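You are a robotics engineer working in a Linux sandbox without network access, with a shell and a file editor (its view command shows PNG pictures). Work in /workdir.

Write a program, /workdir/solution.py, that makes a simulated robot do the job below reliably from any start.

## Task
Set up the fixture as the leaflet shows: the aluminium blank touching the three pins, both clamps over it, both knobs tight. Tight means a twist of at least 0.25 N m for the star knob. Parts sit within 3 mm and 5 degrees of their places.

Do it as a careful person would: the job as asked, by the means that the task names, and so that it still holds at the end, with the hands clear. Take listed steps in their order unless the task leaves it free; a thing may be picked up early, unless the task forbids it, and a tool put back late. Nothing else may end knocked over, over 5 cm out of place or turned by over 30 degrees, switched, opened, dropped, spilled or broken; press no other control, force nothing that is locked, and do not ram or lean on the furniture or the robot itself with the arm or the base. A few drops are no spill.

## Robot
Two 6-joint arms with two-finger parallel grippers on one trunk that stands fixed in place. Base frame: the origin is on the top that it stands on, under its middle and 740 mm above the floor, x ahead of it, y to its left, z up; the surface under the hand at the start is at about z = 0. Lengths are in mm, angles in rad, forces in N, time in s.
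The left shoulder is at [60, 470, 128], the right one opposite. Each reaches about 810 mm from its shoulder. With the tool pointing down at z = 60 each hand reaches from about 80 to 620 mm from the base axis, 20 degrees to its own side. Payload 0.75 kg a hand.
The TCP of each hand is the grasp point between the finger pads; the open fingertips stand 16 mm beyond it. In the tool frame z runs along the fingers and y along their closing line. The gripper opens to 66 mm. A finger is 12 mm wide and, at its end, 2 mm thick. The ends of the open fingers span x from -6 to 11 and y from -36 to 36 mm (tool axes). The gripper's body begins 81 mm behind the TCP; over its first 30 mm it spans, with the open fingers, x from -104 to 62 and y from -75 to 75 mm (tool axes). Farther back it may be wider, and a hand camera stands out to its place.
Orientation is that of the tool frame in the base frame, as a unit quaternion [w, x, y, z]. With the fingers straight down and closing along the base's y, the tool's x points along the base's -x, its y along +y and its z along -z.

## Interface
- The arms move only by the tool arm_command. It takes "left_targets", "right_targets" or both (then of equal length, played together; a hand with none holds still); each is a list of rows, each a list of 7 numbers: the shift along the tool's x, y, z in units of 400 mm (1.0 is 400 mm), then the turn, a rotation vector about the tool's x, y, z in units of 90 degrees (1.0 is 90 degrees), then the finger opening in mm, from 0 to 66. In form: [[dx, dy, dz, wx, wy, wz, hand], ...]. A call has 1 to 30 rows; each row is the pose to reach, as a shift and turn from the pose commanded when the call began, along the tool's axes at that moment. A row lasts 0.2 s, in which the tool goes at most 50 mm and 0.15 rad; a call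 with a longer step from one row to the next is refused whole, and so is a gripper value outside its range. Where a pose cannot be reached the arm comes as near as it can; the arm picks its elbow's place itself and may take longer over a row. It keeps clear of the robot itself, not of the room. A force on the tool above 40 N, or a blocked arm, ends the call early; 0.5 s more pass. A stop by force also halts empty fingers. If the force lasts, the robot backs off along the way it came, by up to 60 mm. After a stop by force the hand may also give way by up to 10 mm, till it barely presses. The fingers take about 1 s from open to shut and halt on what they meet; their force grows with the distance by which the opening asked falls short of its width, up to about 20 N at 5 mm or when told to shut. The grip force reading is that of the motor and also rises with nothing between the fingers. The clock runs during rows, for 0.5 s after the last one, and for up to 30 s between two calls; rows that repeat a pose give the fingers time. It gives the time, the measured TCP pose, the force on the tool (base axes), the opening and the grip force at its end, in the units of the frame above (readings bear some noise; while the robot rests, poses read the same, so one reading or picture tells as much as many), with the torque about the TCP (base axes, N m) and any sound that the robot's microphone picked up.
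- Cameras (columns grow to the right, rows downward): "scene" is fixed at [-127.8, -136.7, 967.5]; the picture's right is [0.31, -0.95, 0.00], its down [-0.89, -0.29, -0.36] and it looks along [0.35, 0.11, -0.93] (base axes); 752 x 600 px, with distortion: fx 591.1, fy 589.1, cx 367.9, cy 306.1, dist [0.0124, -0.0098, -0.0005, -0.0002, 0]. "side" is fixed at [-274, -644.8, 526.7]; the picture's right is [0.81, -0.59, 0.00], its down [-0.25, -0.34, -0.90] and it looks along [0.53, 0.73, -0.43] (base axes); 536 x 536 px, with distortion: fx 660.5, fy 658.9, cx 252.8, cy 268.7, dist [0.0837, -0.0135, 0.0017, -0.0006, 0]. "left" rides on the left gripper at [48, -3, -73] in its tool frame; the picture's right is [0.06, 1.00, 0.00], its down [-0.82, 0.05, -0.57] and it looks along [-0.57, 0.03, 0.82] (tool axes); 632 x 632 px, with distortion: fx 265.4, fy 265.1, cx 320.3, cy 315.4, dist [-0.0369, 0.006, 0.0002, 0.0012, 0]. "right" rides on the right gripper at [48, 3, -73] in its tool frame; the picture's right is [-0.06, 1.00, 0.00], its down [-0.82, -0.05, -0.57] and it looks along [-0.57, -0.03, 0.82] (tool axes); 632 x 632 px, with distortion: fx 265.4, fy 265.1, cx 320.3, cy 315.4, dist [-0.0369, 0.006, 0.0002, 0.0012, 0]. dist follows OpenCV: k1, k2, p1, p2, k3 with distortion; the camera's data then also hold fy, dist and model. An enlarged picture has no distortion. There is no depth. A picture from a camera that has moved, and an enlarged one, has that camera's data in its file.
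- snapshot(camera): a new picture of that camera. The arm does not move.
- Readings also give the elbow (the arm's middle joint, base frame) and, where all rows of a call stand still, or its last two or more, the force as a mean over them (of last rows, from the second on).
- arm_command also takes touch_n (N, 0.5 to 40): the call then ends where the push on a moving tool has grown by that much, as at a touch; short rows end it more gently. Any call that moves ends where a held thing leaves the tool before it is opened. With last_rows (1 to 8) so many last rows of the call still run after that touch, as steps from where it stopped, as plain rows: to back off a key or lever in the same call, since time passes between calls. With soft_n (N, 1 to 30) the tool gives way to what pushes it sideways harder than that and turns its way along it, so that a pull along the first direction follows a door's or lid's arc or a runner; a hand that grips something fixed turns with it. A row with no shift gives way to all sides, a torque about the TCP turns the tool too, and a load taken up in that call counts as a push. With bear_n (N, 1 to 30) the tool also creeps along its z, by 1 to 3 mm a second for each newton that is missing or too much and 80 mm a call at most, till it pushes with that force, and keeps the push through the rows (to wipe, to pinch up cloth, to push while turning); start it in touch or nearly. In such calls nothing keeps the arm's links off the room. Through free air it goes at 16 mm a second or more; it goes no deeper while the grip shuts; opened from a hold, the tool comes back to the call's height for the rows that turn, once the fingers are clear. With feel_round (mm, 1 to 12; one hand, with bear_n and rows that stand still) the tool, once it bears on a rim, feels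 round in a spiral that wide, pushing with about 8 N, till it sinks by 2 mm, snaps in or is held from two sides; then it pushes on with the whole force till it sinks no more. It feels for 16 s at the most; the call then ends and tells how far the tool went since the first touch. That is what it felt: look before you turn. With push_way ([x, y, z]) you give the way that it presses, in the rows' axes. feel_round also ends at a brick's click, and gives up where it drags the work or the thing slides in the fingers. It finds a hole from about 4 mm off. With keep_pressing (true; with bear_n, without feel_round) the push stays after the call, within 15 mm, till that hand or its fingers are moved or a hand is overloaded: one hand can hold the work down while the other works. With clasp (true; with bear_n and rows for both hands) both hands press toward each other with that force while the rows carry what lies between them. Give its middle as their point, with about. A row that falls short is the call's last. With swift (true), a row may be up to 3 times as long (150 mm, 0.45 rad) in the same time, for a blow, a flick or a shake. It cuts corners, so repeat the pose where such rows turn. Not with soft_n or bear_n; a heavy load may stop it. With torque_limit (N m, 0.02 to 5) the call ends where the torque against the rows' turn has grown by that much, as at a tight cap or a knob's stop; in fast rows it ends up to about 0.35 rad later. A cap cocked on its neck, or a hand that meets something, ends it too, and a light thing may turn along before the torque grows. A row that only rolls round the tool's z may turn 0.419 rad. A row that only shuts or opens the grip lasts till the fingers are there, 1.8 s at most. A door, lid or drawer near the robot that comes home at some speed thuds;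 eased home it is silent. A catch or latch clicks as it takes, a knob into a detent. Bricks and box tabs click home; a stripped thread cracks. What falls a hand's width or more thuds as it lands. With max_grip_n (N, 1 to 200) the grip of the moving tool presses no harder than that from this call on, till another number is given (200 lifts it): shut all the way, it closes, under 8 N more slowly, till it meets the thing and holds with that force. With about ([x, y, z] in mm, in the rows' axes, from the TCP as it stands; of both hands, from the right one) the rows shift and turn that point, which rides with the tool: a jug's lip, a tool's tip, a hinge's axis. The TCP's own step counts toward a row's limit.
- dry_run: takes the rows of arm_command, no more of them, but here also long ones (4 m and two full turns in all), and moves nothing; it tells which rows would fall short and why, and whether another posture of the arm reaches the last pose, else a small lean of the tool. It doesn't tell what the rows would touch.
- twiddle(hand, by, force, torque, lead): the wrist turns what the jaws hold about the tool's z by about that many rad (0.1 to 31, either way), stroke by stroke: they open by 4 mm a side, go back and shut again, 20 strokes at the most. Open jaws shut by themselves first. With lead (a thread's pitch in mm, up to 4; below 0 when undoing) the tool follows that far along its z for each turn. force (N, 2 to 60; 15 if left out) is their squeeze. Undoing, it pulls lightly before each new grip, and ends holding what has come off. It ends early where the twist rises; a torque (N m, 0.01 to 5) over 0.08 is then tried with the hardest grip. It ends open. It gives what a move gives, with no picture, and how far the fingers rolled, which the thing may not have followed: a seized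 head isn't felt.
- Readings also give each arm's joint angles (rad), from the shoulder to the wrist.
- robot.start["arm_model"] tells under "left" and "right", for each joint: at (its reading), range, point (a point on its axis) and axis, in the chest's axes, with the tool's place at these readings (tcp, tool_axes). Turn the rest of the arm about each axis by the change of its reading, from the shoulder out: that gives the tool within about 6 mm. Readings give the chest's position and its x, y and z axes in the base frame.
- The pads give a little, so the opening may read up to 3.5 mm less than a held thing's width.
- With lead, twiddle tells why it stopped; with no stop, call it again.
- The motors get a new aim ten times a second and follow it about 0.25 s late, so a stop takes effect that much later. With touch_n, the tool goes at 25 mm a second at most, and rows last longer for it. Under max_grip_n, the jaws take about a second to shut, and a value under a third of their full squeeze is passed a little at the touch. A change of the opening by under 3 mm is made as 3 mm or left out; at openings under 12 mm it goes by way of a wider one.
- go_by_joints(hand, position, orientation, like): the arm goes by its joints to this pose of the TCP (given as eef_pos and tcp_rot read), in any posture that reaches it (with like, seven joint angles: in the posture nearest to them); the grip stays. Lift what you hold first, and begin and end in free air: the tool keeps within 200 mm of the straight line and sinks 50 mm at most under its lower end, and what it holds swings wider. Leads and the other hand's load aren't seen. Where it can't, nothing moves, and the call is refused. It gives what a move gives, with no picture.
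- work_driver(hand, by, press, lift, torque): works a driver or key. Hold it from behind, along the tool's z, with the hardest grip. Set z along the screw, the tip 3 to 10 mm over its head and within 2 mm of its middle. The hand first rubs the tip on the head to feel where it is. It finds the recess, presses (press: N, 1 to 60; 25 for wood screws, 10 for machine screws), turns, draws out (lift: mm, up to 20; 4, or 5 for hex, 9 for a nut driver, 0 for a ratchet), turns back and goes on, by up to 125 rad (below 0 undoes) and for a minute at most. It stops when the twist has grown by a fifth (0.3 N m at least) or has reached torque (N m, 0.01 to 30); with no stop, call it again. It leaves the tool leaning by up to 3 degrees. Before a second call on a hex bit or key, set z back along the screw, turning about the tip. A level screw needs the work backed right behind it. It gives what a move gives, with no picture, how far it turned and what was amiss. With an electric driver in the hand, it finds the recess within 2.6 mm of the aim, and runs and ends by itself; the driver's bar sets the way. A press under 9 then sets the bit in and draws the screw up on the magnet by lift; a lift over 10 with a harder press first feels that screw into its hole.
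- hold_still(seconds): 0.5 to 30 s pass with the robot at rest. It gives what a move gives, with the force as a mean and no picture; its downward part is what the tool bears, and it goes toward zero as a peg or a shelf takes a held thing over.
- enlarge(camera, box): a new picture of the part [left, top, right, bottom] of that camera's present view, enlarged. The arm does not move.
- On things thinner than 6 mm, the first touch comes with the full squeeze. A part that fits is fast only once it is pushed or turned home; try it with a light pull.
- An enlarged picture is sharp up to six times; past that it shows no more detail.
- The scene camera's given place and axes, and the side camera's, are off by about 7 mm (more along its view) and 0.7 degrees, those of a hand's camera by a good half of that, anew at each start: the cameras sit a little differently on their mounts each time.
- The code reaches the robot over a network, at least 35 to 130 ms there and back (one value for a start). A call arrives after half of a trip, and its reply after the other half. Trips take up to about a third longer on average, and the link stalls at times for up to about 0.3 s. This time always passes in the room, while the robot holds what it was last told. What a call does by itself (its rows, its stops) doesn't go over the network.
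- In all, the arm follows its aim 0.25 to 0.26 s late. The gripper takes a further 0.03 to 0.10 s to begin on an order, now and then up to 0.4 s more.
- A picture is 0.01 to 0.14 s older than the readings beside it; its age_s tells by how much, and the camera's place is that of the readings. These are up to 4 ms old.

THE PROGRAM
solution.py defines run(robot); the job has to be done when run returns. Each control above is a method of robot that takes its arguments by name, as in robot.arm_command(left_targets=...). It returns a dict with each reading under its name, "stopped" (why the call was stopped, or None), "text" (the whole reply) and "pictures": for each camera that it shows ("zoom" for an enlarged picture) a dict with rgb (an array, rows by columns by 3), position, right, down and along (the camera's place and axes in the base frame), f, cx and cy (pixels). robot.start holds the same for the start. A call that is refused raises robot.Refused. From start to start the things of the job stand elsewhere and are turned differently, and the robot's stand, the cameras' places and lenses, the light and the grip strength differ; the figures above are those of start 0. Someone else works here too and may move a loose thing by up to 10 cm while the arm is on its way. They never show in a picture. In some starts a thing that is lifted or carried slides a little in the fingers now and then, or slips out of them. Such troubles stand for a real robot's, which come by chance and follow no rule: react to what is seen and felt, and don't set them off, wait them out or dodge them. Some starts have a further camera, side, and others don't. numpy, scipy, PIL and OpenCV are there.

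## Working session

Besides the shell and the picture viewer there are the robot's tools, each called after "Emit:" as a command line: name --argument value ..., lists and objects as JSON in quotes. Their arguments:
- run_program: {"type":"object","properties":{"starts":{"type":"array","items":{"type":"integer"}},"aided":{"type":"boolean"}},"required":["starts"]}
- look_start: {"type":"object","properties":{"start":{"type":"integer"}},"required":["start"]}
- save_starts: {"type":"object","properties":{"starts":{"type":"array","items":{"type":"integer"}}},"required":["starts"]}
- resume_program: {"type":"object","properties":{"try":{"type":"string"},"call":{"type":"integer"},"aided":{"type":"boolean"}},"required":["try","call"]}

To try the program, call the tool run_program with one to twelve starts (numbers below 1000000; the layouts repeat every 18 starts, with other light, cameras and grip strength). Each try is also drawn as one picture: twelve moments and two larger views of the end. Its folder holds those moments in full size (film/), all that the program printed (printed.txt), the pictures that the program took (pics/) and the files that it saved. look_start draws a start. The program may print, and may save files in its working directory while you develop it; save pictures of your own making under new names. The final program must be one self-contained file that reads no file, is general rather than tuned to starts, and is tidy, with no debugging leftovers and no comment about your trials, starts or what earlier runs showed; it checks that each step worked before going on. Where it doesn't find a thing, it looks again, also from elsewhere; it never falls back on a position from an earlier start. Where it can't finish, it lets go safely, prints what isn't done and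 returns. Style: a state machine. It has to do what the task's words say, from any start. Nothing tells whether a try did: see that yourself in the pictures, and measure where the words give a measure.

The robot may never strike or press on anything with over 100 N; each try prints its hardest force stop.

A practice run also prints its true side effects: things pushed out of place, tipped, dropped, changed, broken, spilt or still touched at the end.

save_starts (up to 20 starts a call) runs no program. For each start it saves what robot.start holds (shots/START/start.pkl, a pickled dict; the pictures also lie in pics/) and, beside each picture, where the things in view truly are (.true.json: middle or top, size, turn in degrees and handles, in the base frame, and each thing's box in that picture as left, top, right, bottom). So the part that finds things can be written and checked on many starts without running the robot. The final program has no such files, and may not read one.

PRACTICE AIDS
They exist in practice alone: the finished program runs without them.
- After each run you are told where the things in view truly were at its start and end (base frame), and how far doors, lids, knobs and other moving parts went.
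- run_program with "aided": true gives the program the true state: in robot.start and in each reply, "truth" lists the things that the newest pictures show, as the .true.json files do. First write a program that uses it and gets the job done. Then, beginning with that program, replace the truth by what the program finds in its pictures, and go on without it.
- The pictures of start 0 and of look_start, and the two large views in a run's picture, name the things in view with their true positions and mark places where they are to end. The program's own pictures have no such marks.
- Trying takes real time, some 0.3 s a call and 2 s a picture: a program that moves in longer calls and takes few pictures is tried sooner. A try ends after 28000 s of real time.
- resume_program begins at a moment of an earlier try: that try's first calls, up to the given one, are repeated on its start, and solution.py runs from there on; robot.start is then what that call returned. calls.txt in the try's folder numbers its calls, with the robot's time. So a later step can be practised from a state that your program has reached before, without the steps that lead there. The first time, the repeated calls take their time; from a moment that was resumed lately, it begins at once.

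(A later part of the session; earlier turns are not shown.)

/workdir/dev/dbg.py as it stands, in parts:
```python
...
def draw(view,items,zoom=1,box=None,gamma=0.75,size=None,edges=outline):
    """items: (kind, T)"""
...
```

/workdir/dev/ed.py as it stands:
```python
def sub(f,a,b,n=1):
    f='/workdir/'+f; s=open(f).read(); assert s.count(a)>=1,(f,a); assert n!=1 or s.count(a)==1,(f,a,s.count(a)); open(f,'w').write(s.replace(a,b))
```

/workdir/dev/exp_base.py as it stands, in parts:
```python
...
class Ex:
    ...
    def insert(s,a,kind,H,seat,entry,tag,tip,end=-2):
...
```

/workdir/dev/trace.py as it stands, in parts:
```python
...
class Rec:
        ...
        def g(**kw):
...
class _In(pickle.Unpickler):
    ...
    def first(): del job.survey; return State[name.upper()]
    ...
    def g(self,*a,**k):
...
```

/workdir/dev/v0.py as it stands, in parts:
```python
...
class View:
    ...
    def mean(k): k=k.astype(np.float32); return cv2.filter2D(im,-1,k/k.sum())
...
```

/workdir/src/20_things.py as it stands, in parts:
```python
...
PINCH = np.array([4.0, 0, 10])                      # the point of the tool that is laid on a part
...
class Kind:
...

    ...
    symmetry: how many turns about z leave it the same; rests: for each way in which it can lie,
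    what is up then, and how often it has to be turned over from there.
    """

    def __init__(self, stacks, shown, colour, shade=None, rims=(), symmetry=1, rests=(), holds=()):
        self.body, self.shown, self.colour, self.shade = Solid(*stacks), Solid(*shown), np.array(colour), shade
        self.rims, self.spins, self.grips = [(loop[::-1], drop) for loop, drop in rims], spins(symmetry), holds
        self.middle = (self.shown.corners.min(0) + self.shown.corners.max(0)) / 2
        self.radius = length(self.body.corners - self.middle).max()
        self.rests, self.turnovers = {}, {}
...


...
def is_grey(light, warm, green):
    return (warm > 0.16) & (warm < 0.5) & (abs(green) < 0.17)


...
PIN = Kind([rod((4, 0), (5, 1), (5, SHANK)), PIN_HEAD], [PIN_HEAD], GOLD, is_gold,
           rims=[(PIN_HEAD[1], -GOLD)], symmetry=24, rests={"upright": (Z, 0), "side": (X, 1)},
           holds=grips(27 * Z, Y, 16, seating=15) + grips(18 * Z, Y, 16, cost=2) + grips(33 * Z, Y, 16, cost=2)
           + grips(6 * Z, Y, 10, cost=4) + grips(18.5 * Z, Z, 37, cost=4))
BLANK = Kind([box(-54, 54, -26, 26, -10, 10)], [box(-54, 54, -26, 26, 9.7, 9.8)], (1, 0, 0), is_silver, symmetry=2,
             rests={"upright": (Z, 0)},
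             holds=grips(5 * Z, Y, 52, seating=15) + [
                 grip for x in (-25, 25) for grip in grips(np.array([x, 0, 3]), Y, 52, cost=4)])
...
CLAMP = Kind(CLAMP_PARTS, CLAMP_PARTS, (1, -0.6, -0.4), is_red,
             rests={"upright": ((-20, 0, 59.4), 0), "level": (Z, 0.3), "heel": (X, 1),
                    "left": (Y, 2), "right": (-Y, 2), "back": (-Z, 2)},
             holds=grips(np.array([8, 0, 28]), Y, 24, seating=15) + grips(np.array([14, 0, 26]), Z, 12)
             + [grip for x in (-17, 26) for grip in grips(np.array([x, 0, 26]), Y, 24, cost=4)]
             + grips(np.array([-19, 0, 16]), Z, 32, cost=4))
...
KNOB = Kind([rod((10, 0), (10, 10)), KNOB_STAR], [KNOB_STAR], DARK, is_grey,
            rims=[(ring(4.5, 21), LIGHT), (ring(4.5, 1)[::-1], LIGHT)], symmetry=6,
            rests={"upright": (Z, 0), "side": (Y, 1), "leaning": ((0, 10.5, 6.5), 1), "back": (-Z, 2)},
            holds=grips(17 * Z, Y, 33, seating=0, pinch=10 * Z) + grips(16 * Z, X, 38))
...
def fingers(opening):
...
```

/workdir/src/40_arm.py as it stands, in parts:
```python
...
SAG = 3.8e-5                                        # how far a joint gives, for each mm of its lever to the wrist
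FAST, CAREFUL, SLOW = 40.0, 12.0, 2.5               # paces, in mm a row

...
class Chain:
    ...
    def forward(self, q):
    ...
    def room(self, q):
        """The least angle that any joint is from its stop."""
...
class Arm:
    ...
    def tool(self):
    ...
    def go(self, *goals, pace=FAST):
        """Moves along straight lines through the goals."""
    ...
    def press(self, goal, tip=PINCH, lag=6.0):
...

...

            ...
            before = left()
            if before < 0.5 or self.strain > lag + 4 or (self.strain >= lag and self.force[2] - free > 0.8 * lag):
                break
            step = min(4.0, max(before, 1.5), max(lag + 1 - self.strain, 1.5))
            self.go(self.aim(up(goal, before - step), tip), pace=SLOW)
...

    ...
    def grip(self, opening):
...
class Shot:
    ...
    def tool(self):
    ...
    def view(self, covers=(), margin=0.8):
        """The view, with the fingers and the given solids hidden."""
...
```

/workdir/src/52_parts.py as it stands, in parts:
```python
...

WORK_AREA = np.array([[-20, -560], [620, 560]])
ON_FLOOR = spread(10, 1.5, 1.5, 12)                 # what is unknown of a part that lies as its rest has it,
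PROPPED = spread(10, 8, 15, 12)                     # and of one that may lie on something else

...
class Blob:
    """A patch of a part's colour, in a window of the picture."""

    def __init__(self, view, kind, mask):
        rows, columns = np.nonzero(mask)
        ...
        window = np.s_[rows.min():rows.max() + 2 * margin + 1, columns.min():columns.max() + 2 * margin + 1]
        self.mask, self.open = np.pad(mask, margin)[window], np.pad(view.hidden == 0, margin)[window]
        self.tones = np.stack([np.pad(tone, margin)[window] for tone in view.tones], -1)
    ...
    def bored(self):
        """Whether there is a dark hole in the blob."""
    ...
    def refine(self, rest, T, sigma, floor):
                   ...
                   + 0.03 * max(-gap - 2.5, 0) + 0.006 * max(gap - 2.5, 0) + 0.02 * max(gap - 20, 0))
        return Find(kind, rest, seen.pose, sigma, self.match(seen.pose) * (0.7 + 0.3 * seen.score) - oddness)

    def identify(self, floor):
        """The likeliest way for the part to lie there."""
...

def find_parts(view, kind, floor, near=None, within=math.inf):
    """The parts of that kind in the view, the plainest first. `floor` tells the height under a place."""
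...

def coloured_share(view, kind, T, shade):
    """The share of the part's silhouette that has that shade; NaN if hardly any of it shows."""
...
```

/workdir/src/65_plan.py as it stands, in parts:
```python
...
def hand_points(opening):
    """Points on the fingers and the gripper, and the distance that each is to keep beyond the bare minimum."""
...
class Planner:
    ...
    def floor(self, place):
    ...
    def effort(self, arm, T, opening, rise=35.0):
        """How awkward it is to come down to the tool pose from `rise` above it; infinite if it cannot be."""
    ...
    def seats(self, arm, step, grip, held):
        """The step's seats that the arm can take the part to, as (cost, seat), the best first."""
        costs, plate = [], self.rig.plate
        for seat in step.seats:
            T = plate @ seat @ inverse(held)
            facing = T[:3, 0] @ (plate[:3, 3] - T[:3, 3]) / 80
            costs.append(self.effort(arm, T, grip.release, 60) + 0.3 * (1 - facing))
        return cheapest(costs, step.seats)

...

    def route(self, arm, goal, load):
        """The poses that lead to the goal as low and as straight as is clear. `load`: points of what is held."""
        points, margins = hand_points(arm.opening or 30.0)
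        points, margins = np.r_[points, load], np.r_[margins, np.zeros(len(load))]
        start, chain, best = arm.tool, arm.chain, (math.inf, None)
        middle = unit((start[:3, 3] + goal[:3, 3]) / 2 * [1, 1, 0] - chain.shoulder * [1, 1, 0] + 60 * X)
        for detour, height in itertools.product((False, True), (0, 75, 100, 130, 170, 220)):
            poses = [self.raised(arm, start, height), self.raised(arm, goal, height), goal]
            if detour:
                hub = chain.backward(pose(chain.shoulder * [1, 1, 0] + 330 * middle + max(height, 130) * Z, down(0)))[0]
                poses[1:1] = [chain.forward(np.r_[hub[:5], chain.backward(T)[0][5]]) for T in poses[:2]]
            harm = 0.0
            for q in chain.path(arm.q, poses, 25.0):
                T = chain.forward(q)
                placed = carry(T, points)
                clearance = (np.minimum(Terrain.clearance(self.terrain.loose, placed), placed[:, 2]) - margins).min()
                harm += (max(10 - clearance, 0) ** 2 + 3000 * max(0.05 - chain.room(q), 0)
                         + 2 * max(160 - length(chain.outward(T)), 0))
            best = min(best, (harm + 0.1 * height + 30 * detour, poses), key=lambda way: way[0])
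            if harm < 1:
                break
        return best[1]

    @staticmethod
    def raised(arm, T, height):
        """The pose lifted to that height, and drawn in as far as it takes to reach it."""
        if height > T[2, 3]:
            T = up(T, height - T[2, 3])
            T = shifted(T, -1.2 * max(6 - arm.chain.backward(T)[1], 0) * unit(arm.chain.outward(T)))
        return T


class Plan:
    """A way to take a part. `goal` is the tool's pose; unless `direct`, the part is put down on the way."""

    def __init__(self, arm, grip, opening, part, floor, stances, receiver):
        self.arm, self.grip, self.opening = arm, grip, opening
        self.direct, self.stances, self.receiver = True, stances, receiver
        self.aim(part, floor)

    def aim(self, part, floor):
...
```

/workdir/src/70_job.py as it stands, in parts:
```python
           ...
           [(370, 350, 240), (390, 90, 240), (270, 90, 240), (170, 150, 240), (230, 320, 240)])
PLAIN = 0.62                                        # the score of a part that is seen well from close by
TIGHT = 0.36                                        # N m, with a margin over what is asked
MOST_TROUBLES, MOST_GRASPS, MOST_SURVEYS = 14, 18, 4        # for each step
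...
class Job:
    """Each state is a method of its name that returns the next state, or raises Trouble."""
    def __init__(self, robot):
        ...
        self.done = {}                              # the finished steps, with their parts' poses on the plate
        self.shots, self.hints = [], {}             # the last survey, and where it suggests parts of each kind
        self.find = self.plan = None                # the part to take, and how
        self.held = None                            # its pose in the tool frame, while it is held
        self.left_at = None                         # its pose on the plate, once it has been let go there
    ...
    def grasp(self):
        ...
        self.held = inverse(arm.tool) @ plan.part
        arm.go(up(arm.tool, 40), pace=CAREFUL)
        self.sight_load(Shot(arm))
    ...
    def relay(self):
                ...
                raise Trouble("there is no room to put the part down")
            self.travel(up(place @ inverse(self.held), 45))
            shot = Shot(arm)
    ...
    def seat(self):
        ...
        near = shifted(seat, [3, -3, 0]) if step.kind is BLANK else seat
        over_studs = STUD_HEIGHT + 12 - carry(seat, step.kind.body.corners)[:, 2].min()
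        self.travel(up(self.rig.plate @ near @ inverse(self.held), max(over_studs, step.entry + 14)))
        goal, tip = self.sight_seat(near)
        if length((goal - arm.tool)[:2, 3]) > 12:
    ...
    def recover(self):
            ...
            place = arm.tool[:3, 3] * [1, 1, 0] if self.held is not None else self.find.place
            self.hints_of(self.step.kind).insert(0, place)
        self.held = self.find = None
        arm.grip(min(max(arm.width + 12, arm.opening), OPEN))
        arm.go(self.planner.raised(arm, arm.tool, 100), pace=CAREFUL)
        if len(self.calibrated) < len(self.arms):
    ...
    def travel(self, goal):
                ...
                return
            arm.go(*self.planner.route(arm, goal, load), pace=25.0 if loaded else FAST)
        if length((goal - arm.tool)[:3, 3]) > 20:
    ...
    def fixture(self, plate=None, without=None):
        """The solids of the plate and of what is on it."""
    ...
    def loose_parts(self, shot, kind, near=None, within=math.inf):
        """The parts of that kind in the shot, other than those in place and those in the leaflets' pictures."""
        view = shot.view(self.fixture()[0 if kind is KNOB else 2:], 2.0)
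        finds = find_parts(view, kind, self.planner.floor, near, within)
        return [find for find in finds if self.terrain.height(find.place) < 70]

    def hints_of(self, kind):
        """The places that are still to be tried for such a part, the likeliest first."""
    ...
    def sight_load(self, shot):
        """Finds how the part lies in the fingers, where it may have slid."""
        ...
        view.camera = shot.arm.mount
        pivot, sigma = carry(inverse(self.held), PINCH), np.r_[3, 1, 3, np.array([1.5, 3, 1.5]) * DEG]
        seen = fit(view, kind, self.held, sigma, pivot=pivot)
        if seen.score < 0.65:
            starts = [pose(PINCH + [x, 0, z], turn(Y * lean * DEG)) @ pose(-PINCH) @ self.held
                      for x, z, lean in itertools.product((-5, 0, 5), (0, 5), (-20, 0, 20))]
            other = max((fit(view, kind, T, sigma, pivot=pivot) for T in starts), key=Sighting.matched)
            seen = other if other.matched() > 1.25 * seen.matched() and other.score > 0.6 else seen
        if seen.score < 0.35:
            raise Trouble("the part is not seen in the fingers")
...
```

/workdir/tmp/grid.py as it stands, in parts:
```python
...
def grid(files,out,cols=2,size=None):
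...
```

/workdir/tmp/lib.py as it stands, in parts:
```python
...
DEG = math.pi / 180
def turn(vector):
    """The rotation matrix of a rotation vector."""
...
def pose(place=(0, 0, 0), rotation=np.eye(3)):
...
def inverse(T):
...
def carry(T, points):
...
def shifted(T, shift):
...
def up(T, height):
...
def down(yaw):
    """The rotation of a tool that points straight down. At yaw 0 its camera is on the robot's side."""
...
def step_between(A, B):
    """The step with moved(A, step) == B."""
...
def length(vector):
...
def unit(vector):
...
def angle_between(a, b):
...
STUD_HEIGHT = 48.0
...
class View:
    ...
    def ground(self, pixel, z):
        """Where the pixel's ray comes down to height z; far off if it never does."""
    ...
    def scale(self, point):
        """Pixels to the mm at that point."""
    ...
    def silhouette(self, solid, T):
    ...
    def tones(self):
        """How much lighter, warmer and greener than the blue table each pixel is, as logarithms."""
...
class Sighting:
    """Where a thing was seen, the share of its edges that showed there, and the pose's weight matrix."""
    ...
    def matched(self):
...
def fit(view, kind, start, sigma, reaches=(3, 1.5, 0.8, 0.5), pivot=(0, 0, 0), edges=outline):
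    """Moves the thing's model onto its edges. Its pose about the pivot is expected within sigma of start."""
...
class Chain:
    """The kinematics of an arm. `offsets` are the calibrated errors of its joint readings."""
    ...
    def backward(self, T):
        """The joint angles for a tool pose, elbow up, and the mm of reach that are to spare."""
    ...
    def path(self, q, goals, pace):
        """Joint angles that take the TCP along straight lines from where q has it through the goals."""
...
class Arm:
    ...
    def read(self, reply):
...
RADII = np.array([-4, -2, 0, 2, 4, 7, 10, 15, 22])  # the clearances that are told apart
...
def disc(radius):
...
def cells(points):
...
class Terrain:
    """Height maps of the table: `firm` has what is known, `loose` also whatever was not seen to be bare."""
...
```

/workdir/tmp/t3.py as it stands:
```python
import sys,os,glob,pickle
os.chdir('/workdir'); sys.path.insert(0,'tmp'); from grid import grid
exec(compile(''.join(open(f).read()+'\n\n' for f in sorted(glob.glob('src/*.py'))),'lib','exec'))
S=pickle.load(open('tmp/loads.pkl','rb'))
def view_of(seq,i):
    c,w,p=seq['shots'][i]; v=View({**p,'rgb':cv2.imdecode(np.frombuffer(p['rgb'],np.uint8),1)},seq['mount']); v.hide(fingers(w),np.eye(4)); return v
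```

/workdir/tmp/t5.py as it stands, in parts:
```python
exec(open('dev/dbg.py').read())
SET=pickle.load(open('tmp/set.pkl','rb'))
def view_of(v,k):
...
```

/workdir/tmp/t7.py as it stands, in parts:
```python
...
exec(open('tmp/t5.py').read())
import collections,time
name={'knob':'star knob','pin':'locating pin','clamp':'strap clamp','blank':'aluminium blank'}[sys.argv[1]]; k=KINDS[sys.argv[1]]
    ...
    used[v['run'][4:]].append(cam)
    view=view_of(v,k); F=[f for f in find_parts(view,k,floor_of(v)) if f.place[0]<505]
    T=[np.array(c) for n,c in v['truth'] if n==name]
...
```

```bash
cd /workdir && python3 - <<'E'
import sys; sys.path.insert(0,'dev')
from ed import sub
sub('src/20_things.py','return (warm > 0.16) & (warm < 0.5) & (abs(green) < 0.17)','return (light < 0.45) & (warm > 0.16) & (warm < 0.5) & (abs(green) < 0.17)')
sub('src/52_parts.py','(0.7 + 0.3 * seen.score)','(0.6 + 0.4 * seen.score)')
E
(python3 tmp/t7.py knob; python3 tmp/t7.py blank) > tmp/a.txt & (python3 tmp/t7.py pin;  python3 tmp/t7.py clamp) > tmp/b.txt; wait; cat tmp/a.txt tmp/b.txt; awk -F'[][]' '$2>=214 && $2<=260' runs/020_start6/out.txt | grep -v "plate 0" | cut -c1-150;  awk -F'[][]' '$2>=336 && $2<=380' runs/020_start14/out.txt | grep -v "plate 0" | cut -c1-150
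```

```text
far 128 [0.48 0.61 0.77 0.88 0.93 0.97]
near 62 [0.54 0.8  0.82 0.9  0.93 0.95]
false 203 [0.61, 0.61, 0.62, 0.62, 0.63, 0.63, 0.65, 0.66, 0.68, 0.68, 0.7, 0.72, 0.75, 0.77, 0.8, 0.8, 0.81, 0.82, 0.83, 0.89, 0.91, 0.91, 0.92, 0.93, 0.93] t 89
far 49 [0.61 0.73 0.79 0.87 0.93 0.97]
near 41 [0.35 0.47 0.62 0.79 0.92 0.98]
false 26 [0.15, 0.19, 0.19, 0.22, 0.23, 0.28, 0.28, 0.33, 0.34, 0.38, 0.41, 0.41, 0.42, 0.47, 0.51, 0.54, 0.61, 0.67, 0.7, 0.81, 0.84, 0.91, 0.98, 0.98, 0.99] t 16
far 84 [0.6  0.67 0.71 0.83 0.88 0.97]
near 86 [0.64 0.75 0.8  0.84 0.9  0.99]
false 78 [0.78, 0.78, 0.79, 0.79, 0.79, 0.81, 0.81, 0.82, 0.82, 0.83, 0.84, 0.85, 0.85, 0.86, 0.86, 0.87, 0.88, 0.9, 0.9, 0.9, 0.93, 0.95, 0.97, 0.99, 1.0] t 18
far 110 [0.36 0.69 0.74 0.8  0.87 0.94]
near 38 [0.36 0.41 0.79 0.89 0.93 0.96]
false 27 [0.49, 0.52, 0.56, 0.59, 0.62, 0.69, 0.83, 0.84, 0.85, 0.88, 0.89, 0.9, 0.9, 0.92, 0.93, 0.93, 0.94, 0.94, 0.95, 0.95, 0.95, 0.95, 0.96, 0.96, 0.96] t 47
[214]  seated blank against the pins 1.00 share 1.00 [ 0.1  0.6 -0.8  0.2  0.   0. ] z 9.2 True
[214] == NEXT blank against the pins left t=323
[214] == LOCATE clamp on D3 left t=323
[214]  parts clamp [('upright', 414, -198, 7, 0.72, '')]
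[214]  parts clamp [('upright', 410, 8, 6, 0.95, '')]
[214]  parts clamp []
[214]  parts clamp []
[214]  parts clamp [('upright', 413, -197, 6, 0.93, '')]
[214]  parts clamp [('upright', 410, 10, 7, 0.94, ''), ('upright', 412, -196, 7, 0.93, '')]
[214]  parts clamp [('upright', 412, -198, 7, 0.92, '')]
[214]  parts clamp []
[218]  parts clamp [('upright', 411, 8, 7, 0.95, '')]
[218] == GRASP clamp on D3 left t=329
[219]  plan left direct w 24 o 46 c 0 tilt 3 at [412.8   9.9  29.2] q [ 0.9  0.9  0.7  0.1  1.5 -1.5] effort 1.3
[222]  parts clamp [('upright', 411, 9, 7, 0.92, '')]
[224]  settle 2 [-0.6  0.1  2.2]
[230]  press 6 [ 1.3 -1.3 19. ] strain 9.7 F [-8.5 12.5 -0.4]
[230] !! Trouble the fingers came down on something
[230] == RECOVER clamp on D3 left t=347
[232] == NEXT clamp on D3 left t=350
[232] == LOCATE clamp on D3 left t=350
[236]  parts clamp [('upright', 411, 8, 7, 0.96, '')]
[236] == GRASP clamp on D3 left t=355
[237]  plan left direct w 24 o 46 c 0 tilt 3 at [405.8   5.6  28.8] q [1.  0.9 0.7 0.1 1.4 1.6] effort 1.2
[241]  parts clamp [('upright', 411, 9, 7, 0.95, '')]
[241]  settle 0 [-0.6  0.3  0. ]
[255]  press 14 [-1.1  1.5 -0.6] strain 1.8 F [  7.9 -11.6  -0.4]
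[256]  settle 1 [-0.  -0.2  2.2]
[259]  load 0.99 [-0.3  1.1 -0.  -0.1 -0.5  0.1] vs plan [-0.2 -0.   1.9  0.1 -0.2  0. ] w 23.3
[259] == SEAT clamp on D3 left t=390
[336]  seated pin in B1 0.80 share 0.93 [ 0.  -0.3 -1.1 -0.2  0.1 -0.1] z -14.1 True
[336] == NEXT pin in B1 left t=485
[336] == LOCATE blank against the pins left t=485
[336]  parts blank []
[336]  parts blank []
[336]  parts blank [('upright', 107, 235, 19, 0.97, '')]
[336]  parts blank []
[336]  parts blank []
[336]  parts blank []
[336]  parts blank []
[336]  parts blank []
[340]  parts blank [('upright', 107, 234, 20, 0.98, '')]
[340] == GRASP blank against the pins left t=491
[342]  put down (array([370., 260.,  10.]), array([0., 0., 1.]))
[342]  plan left relay w 52 o 61 c 4 tilt 29 at [107.9 200.4  19.7] q [1.4 0.3 2.  0.1 1.4 0.1] effort 5.7
[345]  parts blank [('upright', 107, 234, 20, 0.99, '')]
[345]  settle 0 [-0.5  0.5 -0.1]
[354]  press 9 [ 0.   0.4 14.8] strain 5.1 F [-2.7  1.1 17.6]
[354] !! Trouble the fingers came down on something
[354] == RECOVER blank against the pins left t=508
[356] == NEXT blank against the pins left t=512
[356] == LOCATE blank against the pins left t=512
[360]  parts blank [('upright', 161, 235, 20, 0.98, '')]
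[360] == GRASP blank against the pins left t=516
[361]  plan left direct w 52 o 66.0 c 0 tilt 0 at [160.9 230.7  24.9] q [ 1.2 -0.1  2.4  0.   0.8  0.4] effort 0.2
[364]  parts blank [('upright', 161, 234, 20, 0.99, '')]
[364]  settle 0 [-0.5 -0.2 -0. ]
[375]  press 11 [-0.2 -0.1  0.1] strain 0.8 F [ 0.9 -1.6  3.5]
[375]  settle 0 [-0.2 -0.1  1.1]
[378]  load 1.00 [ 0.1 -0.1  0.3 -0.2 -0.1 -0.1] vs plan [-0.3  0.   0.8  0.1  0.  -0.2] w 51.5
[378] == SEAT blank against the pins left t=537
```

```bash
cd /workdir && cat > tmp/calls.py <<'E'
import pickle,sys,numpy as np
np.set_printoptions(precision=1,suppress=True,linewidth=200)
L=pickle.load(open('runs/%s/log.pkl'%sys.argv[1],'rb')); last={}
for i in range(int(sys.argv[2])-3,int(sys.argv[3])+1):
    n,kw,r=L[i]
    if n!='arm_command': continue
    s='left' if 'left_targets' in kw else 'right'; row=np.array(kw[s+'_targets'][-1]); q=np.array(r[s+'_joint angles'])[[0,1,3,4,5,6]]
    if i>=int(sys.argv[2]): print(i,'cmd',row[:3]*400,row[3:6]*90,'pos',np.array(r[s+'_eef_pos']),'dq',(q-last.get(s,q))*1000,'F',np.array(r[s+'_force']))
    last[s]=q
E
python3 tmp/calls.py 020_start6 223 230;  python3 tmp/calls.py 020_start6 242 255
```

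```text
223 cmd [ 1.6  0.9 -7.4] [ 1.2 -0.6 -0.5] pos [414.2   7.9  62.2] dq [  8. -19.  58. -12. -43.  10.] F [ 11.  -14.9  -0.6]
224 cmd [-4.4 -0.7  1.7] [-0.5  0.1 -0.4] pos [414.6   8.1  70.4] dq [  0.  -1. -25.   2.  22.   0.] F [-7.1  8.3 -2.2]
225 cmd [0.1 1.6 7.1] [-0.5  0.   0.1] pos [414.6   9.3  67. ] dq [-1.  1.  7.  0. -3.  0.] F [-9.4 12.3 -1.7]
226 cmd [ 1.9 -3.5  0.8] [ 0.6 -0.   0.2] pos [417.5   5.4  65.7] dq [  0.  11. -12.   0. -14.   2.] F [ 2.3 -3.9  2.6]
227 cmd [-0.1  4.3 -3.7] [ 0.4 -0.   0.1] pos [414.4   9.4  55.1] dq [  0.  -4.  42.   0. -16.   0.] F [ 10.4 -14.3   0.8]
228 cmd [ 0.3 -1.4  4. ] [ 0.9 -0.   0.1] pos [415.6   8.4  52.3] dq [  0. -17.  43.  -2. -45.   0.] F [ 10.3 -13.3   0.3]
229 cmd [ 3.7  2.1 14.1] [-1.   0.1  0.4] pos [414.   10.3  45. ] dq [  0.  -4.  28.   2. -19.   0.] F [-0.9  2.4 -0.8]
230 cmd [ 0.3 -4.4  0.9] [ 0.5 -0.  -0. ] pos [416.4   6.8  49.6] dq [  0.   6. -24.   0.   5.   0.] F [-8.5 12.5 -0.4]
242 cmd [3.2 0.3 4.4] [ 1.3 -0.4 -0.2] pos [408.7   3.7  69. ] dq [  0.  45. -73.   0.  50.  -3.] F [-8.3 12.9 -0.8]
243 cmd [-1.4 -0.5 -3.4] [-0.5  0.1  0.1] pos [409.6   2.4  66.7] dq [ 0.  5. -4.  0. -5. -2.] F [ 6.2 -9.3  1.2]
244 cmd [-0.3 -1.8  4. ] [0.  0.  0.1] pos [407.8   4.5  55.4] dq [  1.  -7.  49.   0. -31.   0.] F [  9.9 -15.3   0.6]
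245 cmd [ 1.6  1.5 11.5] [ 0.4  0.  -0.2] pos [408.9   3.3  57. ] dq [ -1.   4. -10.   0.   2.   0.] F [-8.3 11.6 -0.6]
246 cmd [-1.5 -1.1 -5.9] [-0.4 -0.   0.2] pos [408.5   3.6  53.4] dq [ 0.  0. 10.  0. -7.  0.] F [  7.6 -11.6   0.6]
247 cmd [ 1.7 -1.   8.6] [ 0.5  0.  -0.1] pos [407.7   5.3  48.9] dq [ 0.  0. 16.  0. -9.  0.] F [-0.2 -0.2 -1. ]
248 cmd [ 0.   2.5 -1.2] [-1.2 -0.2 -0.6] pos [409.1   3.6  43.6] dq [  0.  -2.  22.   2. -33.   2.] F [  8.1 -11.6   0. ]
249 cmd [-1.9 -0.5  3.9] [-0.   0.1  0.4] pos [410.1   2.4  42.8] dq [  0.   0.   4.   0. -11.   2.] F [  8.4 -10.8   0.2]
250 cmd [-0.3 -2.1  3. ] [ 0.  -0.   0.1] pos [408.1   4.8  36.2] dq [  0. -11.  40.   0. -24.   0.] F [  9.9 -13.6  -1.4]
251 cmd [-0.8  1.4 11.3] [ 0.4 -0.   0.1] pos [409.    3.6  36.4] dq [ 0. -1.  0.  0. -7.  0.] F [-8.2 10.9 -0.3]
252 cmd [ 0.4 -0.9 -5.5] [-0.4  0.   0. ] pos [409.    3.6  35.9] dq [ 0.  1.  2.  0. -2.  0.] F [ 5.9 -8.   0.4]
253 cmd [ 1.  -0.5  8.9] [ 1.1 -0.3 -0.3] pos [408.1   3.8  35.6] dq [-2.  6. -9.  7. 11.  0.] F [-8.7 10.7 -0.2]
254 cmd [ 0.8 -0.6  3.1] [ 0.2  0.1 -0. ] pos [409.6   3.1  34. ] dq [ -2.   0.   4.   0. -13.   0.] F [ 0.1 -3.1  1.9]
255 cmd [-1.4 -0.4 -7.5] [-0.7 -0.   0.2] pos [407.9   5.5  29.4] dq [ 0.  0. 15.  0. -1.  0.] F [  7.9 -11.6  -0.4]
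```

```bash
cd /workdir && cat > tmp/cmdq.py <<'E'
exec(open('dev/dbg.py').read())
np.set_printoptions(precision=0,suppress=True,linewidth=200)
def track(folder):
    L=pickle.load(open('runs/%s/log.pkl'%folder,'rb')); st=L[0][2]; C={s:Chain(st,s) for s in ('left','right')}
    def T_of(r,s):
        w,x,y,z=r[s+'_tcp_rot']; return pose(r[s+'_eef_pos'],Rotation.from_quat([x,y,z,w]).as_matrix())
    cmd={s:T_of(st,s) for s in C}
    for i,(n,kw,r) in enumerate(L):
        if n!='arm_command': continue
        s='left' if 'left_targets' in kw else 'right'; row=np.array(kw[s+'_targets'][-1])
        cmd[s]=cmd[s]@pose(row[:3]*400,turn(row[3:6]*math.pi/2))
        if r['stopped']: cmd[s]=T_of(r,s)
        yield i,s,C[s].backward(cmd[s])[0],C[s].backward(T_of(r,s))[0],cmd[s][:3,3]-T_of(r,s)[:3,3],r,len(kw[s+'_targets'])
if __name__=='__main__':
  last={}
  for i,s,c,q,d,r,n in track(sys.argv[1]):
    if int(sys.argv[2])<=i<=int(sys.argv[3]): print(i,n,'dcmd',(c-last[s][0])*1000,'dq',(q-last[s][1])*1000,'lead',(c-q)*1000,d,'F',np.array(r[s+'_force']))
    last[s]=c,q
E
python3 tmp/cmdq.py 020_start6 220 255
```

```text
220 3 dcmd [0. 0. 0. 0. 0. 0.] dq [-0.  0. -1.  2. -0. -0.] lead [-5.  2.  1. -2. -6.  7.] [ 2.  1. -1.] F [-4.  5.  0.]
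221 10 dcmd [  83.  401. -577.   75.  431.   47.] dq [  73.  419. -611.   72.  449.   58.] lead [  5. -16.  35.   1. -23.  -4.] [-3. -1. -1.] F [-10.  12.  -1.]
223 3 dcmd [  7. -39.  52.  11. -32. -17.] dq [  9. -20.  59.  13. -45. -12.] lead [  3. -35.  27.  -1. -11.  -8.] [-2. -0. 12.] F [ 11. -15.  -1.]
224 3 dcmd [ -8.  20. -35.  -1.  23.   3.] dq [ -1.  -1. -25.  -1.  24.  -2.] lead [ -4. -13.  17.  -1. -12.  -4.] [1. 1. 2.] F [-7.  8. -2.]
225 4 dcmd [ -1.   3.  18.   0. -12.   0.] dq [-1.  2.  8.  0. -3.  1.] lead [ -3. -12.  28.  -1. -21.  -5.] [ 1.  1. -1.] F [-9. 12. -2.]
226 4 dcmd [  3.  10. -16.  -0.  -4.  -0.] dq [ -0.   8. -11.  -0. -16.  -2.] lead [  0. -11.  23.  -1.  -9.  -2.] [-1.  1. -1.] F [ 2. -4.  3.]
227 5 dcmd [  0. -42.  68.   0. -34.   0.] dq [  0.  -0.  35.   0. -10.  -0.] lead [ -0. -52.  56.  -2. -33.  -2.] [-1.  1. 13.] F [ 10. -14.   1.]
228 4 dcmd [  0.  -9.  31.   0. -38.   0.] dq [ -0. -19.  46.   1. -49.  -0.] lead [  0. -42.  41.  -3. -23.  -2.] [-1.  1. 12.] F [ 10. -13.   0.]
229 4 dcmd [  4.  19.  11.  -0. -12.   0.] dq [ -0.  -2.  28.  -1. -17.   0.] lead [  5. -21.  24.  -2. -18.  -2.] [-2. -2.  5.] F [-1.  2. -1.]
230 4 dcmd [  1.  17. -30.   0.   4.  -0.] dq [ -0.   5. -24.  -1.   3.   1.] lead [  6.  -8.  17.  -0. -16.  -4.] [-3. -2. -0.] F [-8. 12. -0.]
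231 3 dcmd [0. 0. 0. 0. 0. 0.] dq [ 0.  2. -3.  0.  1. -0.] lead [  5. -11.  20.  -0. -17.  -3.] [-3. -2.  0.] F [-8. 11. -0.]
232 7 dcmd [  -3.    7. -183.   -0.  176.   11.] dq [   0.    8. -187.   -1.  177.    5.] lead [  2. -12.  25.   0. -18.   3.] [-1. -1. -0.] F [-9. 12. -2.]
233 3 dcmd [0. 0. 0. 0. 0. 0.] dq [-0. -5. 11. -1. -9.  5.] lead [ 2. -7. 14.  2. -9. -2.] [-1. -0. -0.] F [-8. 12. -3.]
235 11 dcmd [ -81. -403.  672.  -78. -495.  -58.] dq [ -76. -383.  671.  -79. -494.  -52.] lead [ -2. -27.  14.   3. -10.  -7.] [ 0.  2. 10.] F [ 8. -9. -0.]
238 3 dcmd [0. 0. 0. 0. 0. 0.] dq [-1. -3.  5.  1. -7. -4.] lead [ -1. -24.   9.   2.  -3.  -4.] [-0.  2. 10.] F [ 8. -8.  0.]
239 30 dcmd [  99.  398. -570.   84.  415. 3176.] dq [  92.  374. -562.   84.  417. 3166.] lead [ 5.  1.  0.  1. -5.  7.] [-2. -2. -0.] F [-6. 10. -0.]
240 3 dcmd [0. 0. 0. 0. 0. 0.] dq [ 0.  0. -1. -0.  0.  2.] lead [ 5.  0.  1.  1. -5.  5.] [-2. -2. -0.] F [-6.  9. -1.]
242 4 dcmd [ -8.  41. -67.  -7.  48.   6.] dq [ -0.  42. -68.  -2.  47.   6.] lead [-2. -0.  2. -4. -4.  5.] [ 1.  0. -1.] F [-8. 13. -1.]
243 4 dcmd [  3. -20.  27.   1. -17.  -3.] dq [ 0.  5. -2.  1. -7. -1.] lead [  1. -25.  32.  -3. -14.   3.] [-2.  1.  5.] F [ 6. -9.  1.]
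244 4 dcmd [  0. -14.  41.   0. -26.   0.] dq [  0.  -4.  46.  -0. -29.   1.] lead [  0. -35.  26.  -3. -11.   2.] [-1.  0. 12.] F [ 10. -15.   1.]
245 4 dcmd [ -4.  26. -12.   0.  -6.  -0.] dq [ -0.   3. -11.   0.   2.   1.] lead [ -4. -12.  25.  -3. -19.   2.] [ 1.  1. -1.] F [-8. 12. -1.]
246 3 dcmd [  3. -21.  22.  -0.  -8.   0.] dq [ 1.  2.  8.  1. -6. -1.] lead [ -1. -36.  39.  -4. -21.   3.] [-1.  1.  9.] F [  8. -12.   1.]
247 4 dcmd [ -4.   9.  10.   0. -10.   0.] dq [-1. -1. 16. -1. -7.  3.] lead [ -4. -26.  33.  -3. -24.   0.] [1. 1. 5.] F [-0. -0. -1.]
248 4 dcmd [ -1. -13.  21.  -4. -30. -10.] dq [ -0.  -4.  26.  -0. -36.  -4.] lead [ -5. -35.  29.  -7. -18.  -5.] [ 1.  1. 11.] F [  8. -12.   0.]
249 4 dcmd [  3.  -1.  16.   1. -15.   3.] dq [-0.  3. -2.  0. -7. -2.] lead [ -2. -39.  47.  -5. -26.   0.] [-1.  1.  8.] F [  8. -11.   0.]
250 4 dcmd [  0. -12.  33.   0. -21.   0.] dq [  0. -11.  43.   0. -26.  -1.] lead [ -2. -40.  38.  -5. -22.   1.] [-0.  0. 12.] F [ 10. -14.  -1.]
251 4 dcmd [  0.  27. -14.   0.  -5.  -0.] dq [-0.  2. -4.  0. -4. -0.] lead [ -2. -15.  27.  -5. -23.   1.] [-0.  0.  0.] F [-8. 11. -0.]
252 3 dcmd [ -0. -19.  19.  -0.  -7.   0.] dq [ 0. -3.  8.  1. -7.  2.] lead [ -2. -31.  38.  -7. -23.  -0.] [-1.  1.  6.] F [ 6. -8.  0.]
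253 3 dcmd [ -5.  29. -27.  -5.  18.  -0.] dq [-2.  5. -9. -8. 11. -1.] lead [ -5.  -6.  20.  -4. -16.   1.] [ 1.  2. -2.] F [-9. 11. -0.]
254 3 dcmd [-1.  3.  5.  2. -4. -0.] dq [ -1.   2.   2.   0. -10.   1.] lead [ -5.  -6.  23.  -2. -10.  -0.] [ 0.  4. -4.] F [ 0. -3.  2.]
255 3 dcmd [  3. -24.  22.  -0. -11.   0.] dq [ 1. -1. 18.  2. -4. -2.] lead [ -2. -29.  28.  -4. -17.   2.] [0. 1. 8.] F [  8. -12.  -0.]
```

```bash
cd /workdir && python3 - <<'E'
import sys; sys.path.insert(0,'dev')
from ed import sub
# held fit
sub('src/70_job.py','''        pivot, sigma = carry(inverse(self.held), PINCH), np.r_[3, 1, 3, np.array([1.5, 3, 1.5]) * DEG]
        seen = fit(view, kind, self.held, sigma, pivot=pivot)
        if seen.score < 0.65:
            starts = [pose(PINCH + [x, 0, z], turn(Y * lean * DEG)) @ pose(-PINCH) @ self.held
                      for x, z, lean in itertools.product((-5, 0, 5), (0, 5), (-20, 0, 20))]
            other = max((fit(view, kind, T, sigma, pivot=pivot) for T in starts), key=Sighting.matched)
            seen = other if other.matched() > 1.25 * seen.matched() and other.score > 0.6 else seen
''','''        pivot, sigma = carry(inverse(self.held), PINCH), np.r_[3, 1, 3, np.array([0.5, 1, 0.5]) * kind.wobble]
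        seen = fit(view, kind, self.held, sigma, pivot=pivot)
        if seen.score < 0.65:
            starts = [pose(PINCH + [x, 0, z], turn(Y * lean * DEG)) @ pose(-PINCH) @ self.held
                      for x, z, lean in itertools.product((-5, 0, 5), (0, 5), (-20, -10, 0, 10, 20))]
            seen = max([seen] + [fit(view, kind, T, sigma, pivot=pivot) for T in starts],
                       key=lambda other: (1 + other.score) * overlap(view, kind, other.pose) + 0.25 * (other is seen))
''')
sub('src/52_parts.py','''def coloured_share(''','''def overlap(view, kind, T):
    """How well the part's silhouette matches the pixels of its shade, in and close round it."""
    shown = view.silhouette(kind.shown, T)
    near = (cv2.dilate(shown, disc(10 * view.scale(T[:3, 3]))) > 0) & (view.hidden == 0)
    shown, shaded = shown[near] > 0, kind.shade(*view.tones)[near]
    return (shown & shaded).sum() / max((shown | shaded).sum(), 1)


def coloured_share(''')
sub('src/20_things.py','''    what is up then, and how often it has to be turned over from there.
    """

    def __init__(self, stacks, shown, colour, shade=None, rims=(), symmetry=1, rests=(), holds=()):
''','''    what is up then, and how often it has to be turned over from there; wobble: how far it turns in the fingers.
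    """

    def __init__(self, stacks, shown, colour, shade=None, rims=(), symmetry=1, rests=(), holds=(), wobble=3 * DEG):
''')
sub('src/20_things.py','''        self.middle = (self.shown.corners.min(0) + self.shown.corners.max(0)) / 2
''','''        self.middle, self.wobble = (self.shown.corners.min(0) + self.shown.corners.max(0)) / 2, wobble
''')
sub('src/20_things.py','''symmetry=24, rests={"upright": (Z, 0), "side": (X, 1)},''','''symmetry=24, rests={"upright": (Z, 0), "side": (X, 1)}, wobble=0.5 * DEG,''')
sub('src/65_plan.py','''            costs.append(self.effort(arm, T, grip.release, 60) + 0.3 * (1 - facing))
''','''            costs.append(self.effort(arm, T, grip.release, 60) + 0.3 * (1 - facing) + 2 * end_on)
''')
sub('src/65_plan.py','''        costs, plate = [], self.rig.plate
''','''        costs, plate = [], self.rig.plate
        end_on = step.kind is PIN and angle_between(carry(inverse(held), arm.mount[:3, 3]), Z) < 15 * DEG
''')
# press
sub('src/40_arm.py','''            if before < 0.5 or self.strain > lag + 4 or (self.strain >= lag and self.force[2] - free > 0.8 * lag):
                break
''','''            push = self.force[2] - free
            if before < 0.5 or self.strain > lag + (4 if push > 2 else 10) or (self.strain >= lag and push > 0.8 * lag):
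                break
''')
E
cat > tmp/t4.py <<'E'
exec(open('/workdir/tmp/t3.py').read())
print(sorted(set((round(angle_between(carry(inverse(g.held),S[0]['mount'][:3,3]),Z)/DEG)) for g in PIN.grips if g.seats)))
K=dict(pin=PIN,clamp=CLAMP,knob=KNOB,blank=BLANK)
class A: pass
for s in S:
    j=A(); j.step=A(); j.step.kind=K[s['kind']]; j.plan=A(); j.plan.grip=A(); j.plan.grip.fits=lambda w:True; j.held=s['plan']; out=[]
    for i in range(len(s['shots'])):
        sh=A(); sh.width=0; sh.arm=A(); sh.arm.mount=s['mount']; sh.view=lambda:view_of(s,i)
        try: Job.sight_load(j,sh)
        except Trouble: out.append(99); continue
        out.append(round(length(step_between(s['plan'],j.held)[3:])/DEG))
    if max(out)>3: print(s['run'],s['kind'],s['shots'][0][0],out)
E
python3 tmp/t4.py
```

```text
[13, 25, 37]
018_start14 pin 657 [0, 0, 10, 10, 10, 10, 10, 10, 10]
018_start14 clamp 1045 [1, 3, 4]
020_start14 pin 115 [0, 0, 10, 10, 10, 10, 10, 10, 10]
```

```bash
cd /workdir && python3 - <<'E'
import sys,re; sys.path.insert(0,'dev')
from ed import sub
sub('src/70_job.py','(-20, -10, 0, 10, 20))]','(-20, 0, 20))]')
sub('src/65_plan.py','Z) < 15 * DEG\n','Z) < 18 * DEG\n')
sub('src/65_plan.py','+ 2 * end_on','+ 3 * end_on')
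s=open('src/65_plan.py').read()
a=s.index('    def route('); b=s.index('    @staticmethod\n    def raised')
s=s[:a]+'''    def route(self, arm, goal, load):
        """The poses that lead to the goal. `load`, the points of what is held, goes low and round the clutter."""
        points, margins = hand_points(arm.opening or 30.0)
        points, margins = np.r_[points, load], np.r_[margins, np.zeros(len(load))]
        chain, best = arm.chain, (math.inf, None)
        for cost, stops, height in self.detours(arm, goal):
            if cost > best[0]:
                break
            poses = [arm.tool] + [chain.forward(q) for q in chain.path(arm.q, [*stops, goal], 25.0)]
            poses = self.lifted(arm, poses, points - np.outer(margins, -Z), height, len(load) > 0) + [goal]
            for T, before in zip(poses, [arm.tool] + poses):
                (q, spare), placed = chain.backward(T), carry(T, points)
                clearance = (np.minimum(Terrain.clearance(self.terrain.loose, placed), placed[:, 2]) - margins).min()
                cost += (max(10 - clearance, 0) ** 2 + 3000 * max(0.05 - chain.room(q), 0) + 10 * max(-spare, 0)
                         + 2 * max(160 - length(chain.outward(T)), 0))
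                if len(load):
                    cost += length((T - before)[:3, 3]) * placed[-len(load):, 2].min() / 250
            best = min(best, (cost, poses), key=lambda way: way[0])
        return best[1]

    @staticmethod
    def detours(arm, goal):
        """Ways to the goal, as (cost, stops on the way, least height), the cheapest first."""
        chain, start = arm.chain, arm.tool
        ends = [chain.backward(T)[0] for T in (start, goal)]
        half = pose((start + goal)[:3, 3] / 2, chain.forward(np.mean(ends, 0))[:3, :3])
        aside = unit(np.cross((goal - start)[:3, 3], Z))
        outward = unit((half[:3, 3] - chain.shoulder) * [1, 1, 0] + 60 * X)
        hub = chain.backward(pose(chain.shoulder * [1, 1, 0] + 330 * outward + 150 * Z, down(0)))[0]
        ways = [(0, []), (30, [chain.forward(np.r_[hub[:5], q[5]]) for q in ends])]
        ways += [(abs(shift) / 20, [shifted(half, shift * aside)]) for shift in (-150, -100, -50, 50, 100, 150)]
        return sorted(((cost + height / 10, stops, height) for cost, stops in ways for height in (0, 130, 200)),
                      key=lambda way: way[0])

    def lifted(self, arm, poses, points, height, low):
        """The poses raised to the height, and by ramps over what lies on the table. If `low`, no higher than that."""
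        tops = np.clip(self.terrain.loose[RADII == 15][0], 0, 80) + 17
        heights = np.array([(tops[cells(placed)] - placed[:, 2]).max() + T[2, 3]
                            for T in poses for placed in [carry(T, points)]])
        kept = [0, -1] if low else slice(None)
        heights[kept] = np.maximum(heights, [T[2, 3] for T in poses])[kept]
        way = np.r_[0, np.cumsum(length(np.diff([T[:2, 3] for T in poses], axis=0)) + 5)]
        heights = np.maximum((heights - 0.7 * np.abs(way - way[:, None])).max(1), height)
        return [self.at_height(arm, T, z) for T, z in zip(poses, heights)]

'''+s[b:]
s=s.replace('''    def raised(arm, T, height):
        """The pose lifted to that height, and drawn in as far as it takes to reach it."""
        if height > T[2, 3]:
            T = up(T, height - T[2, 3])
            T = shifted(T, -1.2 * max(6 - arm.chain.backward(T)[1], 0) * unit(arm.chain.outward(T)))
        return T
''','''    def at_height(arm, T, height):
        """The pose at that height, drawn in as far as it takes to reach it."""
        T = up(T, height - T[2, 3])
        return shifted(T, -1.2 * max(4 - arm.chain.backward(T)[1], 0) * unit(arm.chain.outward(T)))
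''').replace("points - np.outer(margins, -Z), height","points, height")
open('src/65_plan.py','w').write(s)
sub('src/70_job.py','self.planner.raised(arm, arm.tool, 100)','self.planner.at_height(arm, arm.tool, max(arm.tool[2, 3], 100))')
sub('src/70_job.py','pace=25.0 if loaded else FAST','pace=CARRYING if loaded else FAST')
sub('src/40_arm.py','FAST, CAREFUL, SLOW = 40.0, 12.0, 2.5               # paces, in mm a row','FAST, CARRYING, CAREFUL, SLOW = 40.0, 16.0, 12.0, 2.5       # paces, in mm a row')
sub('src/70_job.py','''        over_studs = STUD_HEIGHT + 12 - carry(seat, step.kind.body.corners)[:, 2].min()
        self.travel(up(self.rig.plate @ near @ inverse(self.held), max(over_studs, step.entry + 14)))
''','''        self.travel(up(self.rig.plate @ near @ inverse(self.held), step.entry + 17))
''')
sub('src/70_job.py','arm.go(up(arm.tool, 40), pace=CAREFUL)','arm.go(up(arm.tool, 20), pace=CAREFUL)')
sub('src/70_job.py','self.travel(up(place @ inverse(self.held), 45))','self.travel(up(place @ inverse(self.held), 25))')
E
grep -n "raised" src/*.py dev/*.py
```

```text
src/65_plan.py:194:        """The poses raised to the height, and by ramps over what lies on the table. If `low`, no higher than that."""
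src/70_job.py:314:        """The goal, raised till the fingertips clear the part with these corners and any clutter."""
```

```bash
cd /workdir && python3 - <<'E'
import sys,re; sys.path.insert(0,'dev')
from ed import sub
sub('src/65_plan.py','chain.path(arm.q, [*stops, goal], 25.0)','chain.path(arm.q, [*stops, goal], 30.0)')
s=open('src/52_parts.py').read()
a=s.index('def find_parts('); b=s.index('def overlap(')
s=s[:a]+'''def find_parts(view, kind, floor, wanted, split=False):
    """The parts of that kind in the view, the plainest first.

    `floor` tells the height under a place, and `wanted` whether to look there. With `split`, patches of the
    part's shade are cut apart where their lightness steps, to tell a part from like things next to it.
    """
    square = np.ones((3, 3), np.uint8)
    mask = (kind.shade(*view.tones) & (view.hidden == 0)).astype(np.uint8)
    whole = mask = cv2.morphologyEx(cv2.morphologyEx(mask, cv2.MORPH_OPEN, square), cv2.MORPH_CLOSE, square)
    if split:
        steps = cv2.morphologyEx(cv2.GaussianBlur(view.tones[0], (0, 0), 0.8), cv2.MORPH_GRADIENT, square)
        mask = cv2.morphologyEx(whole * (steps < 0.12), cv2.MORPH_OPEN, square)
    usual = np.prod(np.sort(np.ptp(kind.shown.corners, axis=0))[1:])
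    count, labels, stats, middles = cv2.connectedComponentsWithStats(mask)
    finds = []
    for k in range(1, count):
        place = view.ground(middles[k], 15)
        if 0.25 < stats[k, cv2.CC_STAT_AREA] / view.scale(place) ** 2 / usual < 2.2 and wanted(place):
            patch = cv2.dilate((labels == k).astype(np.uint8), square, iterations=2 * split) & whole
            outlines = cv2.findContours(patch, cv2.RETR_EXTERNAL, cv2.CHAIN_APPROX_NONE)[0]
            outlines = [cv2.convexHull(np.concatenate(outlines))] if kind is PIN else outlines
            filled = cv2.drawContours(np.zeros_like(mask), outlines, -1, 1, cv2.FILLED) > 0
            blob = Blob(view, kind, filled & (view.hidden == 0), (whole > 0) & ~filled & split)
            if not (kind is PIN and blob.bored()):
                finds.append(blob.identify(floor(place)))
    return sorted(finds, key=lambda find: -find.score)


'''+s[b:]
s=s.replace('''    """A patch of a part's colour, in a window of the picture."""

    def __init__(self, view, kind, mask):''','''    """A patch of a part's colour, in a window of the picture. The `unsure` pixels may or may not belong to it."""

    def __init__(self, view, kind, mask, unsure):''').replace("np.pad(view.hidden == 0, margin)[window]","np.pad((view.hidden == 0) & ~unsure, margin)[window]")
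s=s.replace('''WORK_AREA = np.array([[-20, -560], [620, 560]])
''','''WORK_AREA = np.array([[-20, -560], [620, 560]])
PLAIN = 0.62                                        # the score of a part that is seen well from close by
''')
open('src/52_parts.py','w').write(s)
sub('src/70_job.py','PLAIN = 0.62                                        # the score of a part that is seen well from close by\n','')
sub('src/70_job.py','''        view = shot.view(self.fixture()[0 if kind is KNOB else 2:], 2.0)
        finds = find_parts(view, kind, self.planner.floor, near, within)
        return [find for find in finds if self.terrain.height(find.place) < 70]
''','''        def wanted(place):
            return (((place[:2] > WORK_AREA[0]) & (place[:2] < WORK_AREA[1])).all()
                    and self.terrain.height(place) < 70 and (near is None or length((place - near)[:2]) < within))

        view = shot.view(self.fixture()[0 if kind is KNOB else 2:], 2.0)
        finds = find_parts(view, kind, self.planner.floor, wanted)
        if near is not None and all(find.score < PLAIN for find in finds):
            finds += find_parts(view, kind, self.planner.floor, wanted, split=True)
        for find in finds:
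            find.score -= 0.05 * sum(length(find.place - snag) < 25 for snag in self.snags)
        return sorted(finds, key=lambda find: -find.score)
''')
sub('src/70_job.py','''        self.shots, self.hints = [], {}             # the last survey, and where it suggests parts of each kind
''','''        self.shots, self.hints = [], {}             # the last survey, and where it suggests parts of each kind
        self.snags = []                             # the places where a part could not be taken since then
''')
sub('src/70_job.py','''        self.shots, self.hints = [], {}
        for arm in sorted''','''        self.shots, self.hints, self.snags = [], {}, []
        for arm in sorted''')
sub('src/70_job.py','''            self.hints_of(self.step.kind).insert(0, place)
        self.held''','''            self.hints_of(self.step.kind).insert(0, place)
            self.snags += [place] * (self.held is None)
        self.held''')
E
sed -i 's/find_parts(view,k,floor_of(v))/find_parts(view,k,floor_of(v),lambda p:-20<p[0]<505 and abs(p[1])<560,SPLIT)/; s/^import collections,time/import collections,time; SPLIT=bool(os.environ.get("SPLIT"))/; s/    cam=v\[.shot.\]\[.tool.\]@v\[.shot.\]\[.mount.\]$/    if SPLIT and v["near"] is None: continue\n&/' tmp/t7.py
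cat > tmp/t9.py <<'E'
exec(open('tmp/t5.py').read())
ims=[]
for v in SET:
    if v['run']=='020_start14' and v['call']>=440 and v['near'] is not None:
        view=view_of(v,CLAMP); F=find_parts(view,CLAMP,floor_of(v),lambda p:length(p[:2]-[330,-340])<80,True)
        print(v['call'],[(f.rest,f.place,round(f.score,2),f.sigma is PROPPED) for f in F])
        for f in F[:2]: ims.append(draw(view,[(CLAMP,f.pose)],size=200))
grid(ims[:18],'tmp/g.png',6)
E
python3 tmp/t9.py
```

```text
440 [('upright', array([ 323.61, -353.17,    7.77]), np.float64(0.79), False), ('right', array([ 332.83, -326.74,   16.24]), np.float64(0.72), True)]
444 [('level', array([ 330.53, -346.04,   16.03]), np.float64(0.39), False)]
448 [('upright', array([ 322.98, -353.07,    5.03]), np.float64(0.92), False), ('right', array([ 334.62, -326.07,   14.6 ]), np.float64(0.75), True)]
470 [('upright', array([ 322.11, -353.57,    5.83]), np.float64(0.93), False), ('right', array([ 333.06, -326.83,   12.45]), np.float64(0.71), False)]
500 [('upright', array([ 323.13, -353.86,    5.42]), np.float64(0.89), False), ('right', array([ 333.98, -327.46,   11.58]), np.float64(0.73), False)]
504 [('upright', array([ 322.72, -353.95,    5.46]), np.float64(0.92), False), ('right', array([ 333.35, -327.31,   13.76]), np.float64(0.7), False)]
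526 [('upright', array([ 322.37, -353.86,    5.69]), np.float64(0.92), False), ('right', array([ 335.36, -326.63,   14.25]), np.float64(0.74), True)]
556 [('upright', array([ 322.99, -353.82,    5.78]), np.float64(0.92), False), ('right', array([ 335.74, -326.31,   14.42]), np.float64(0.76), True)]
```

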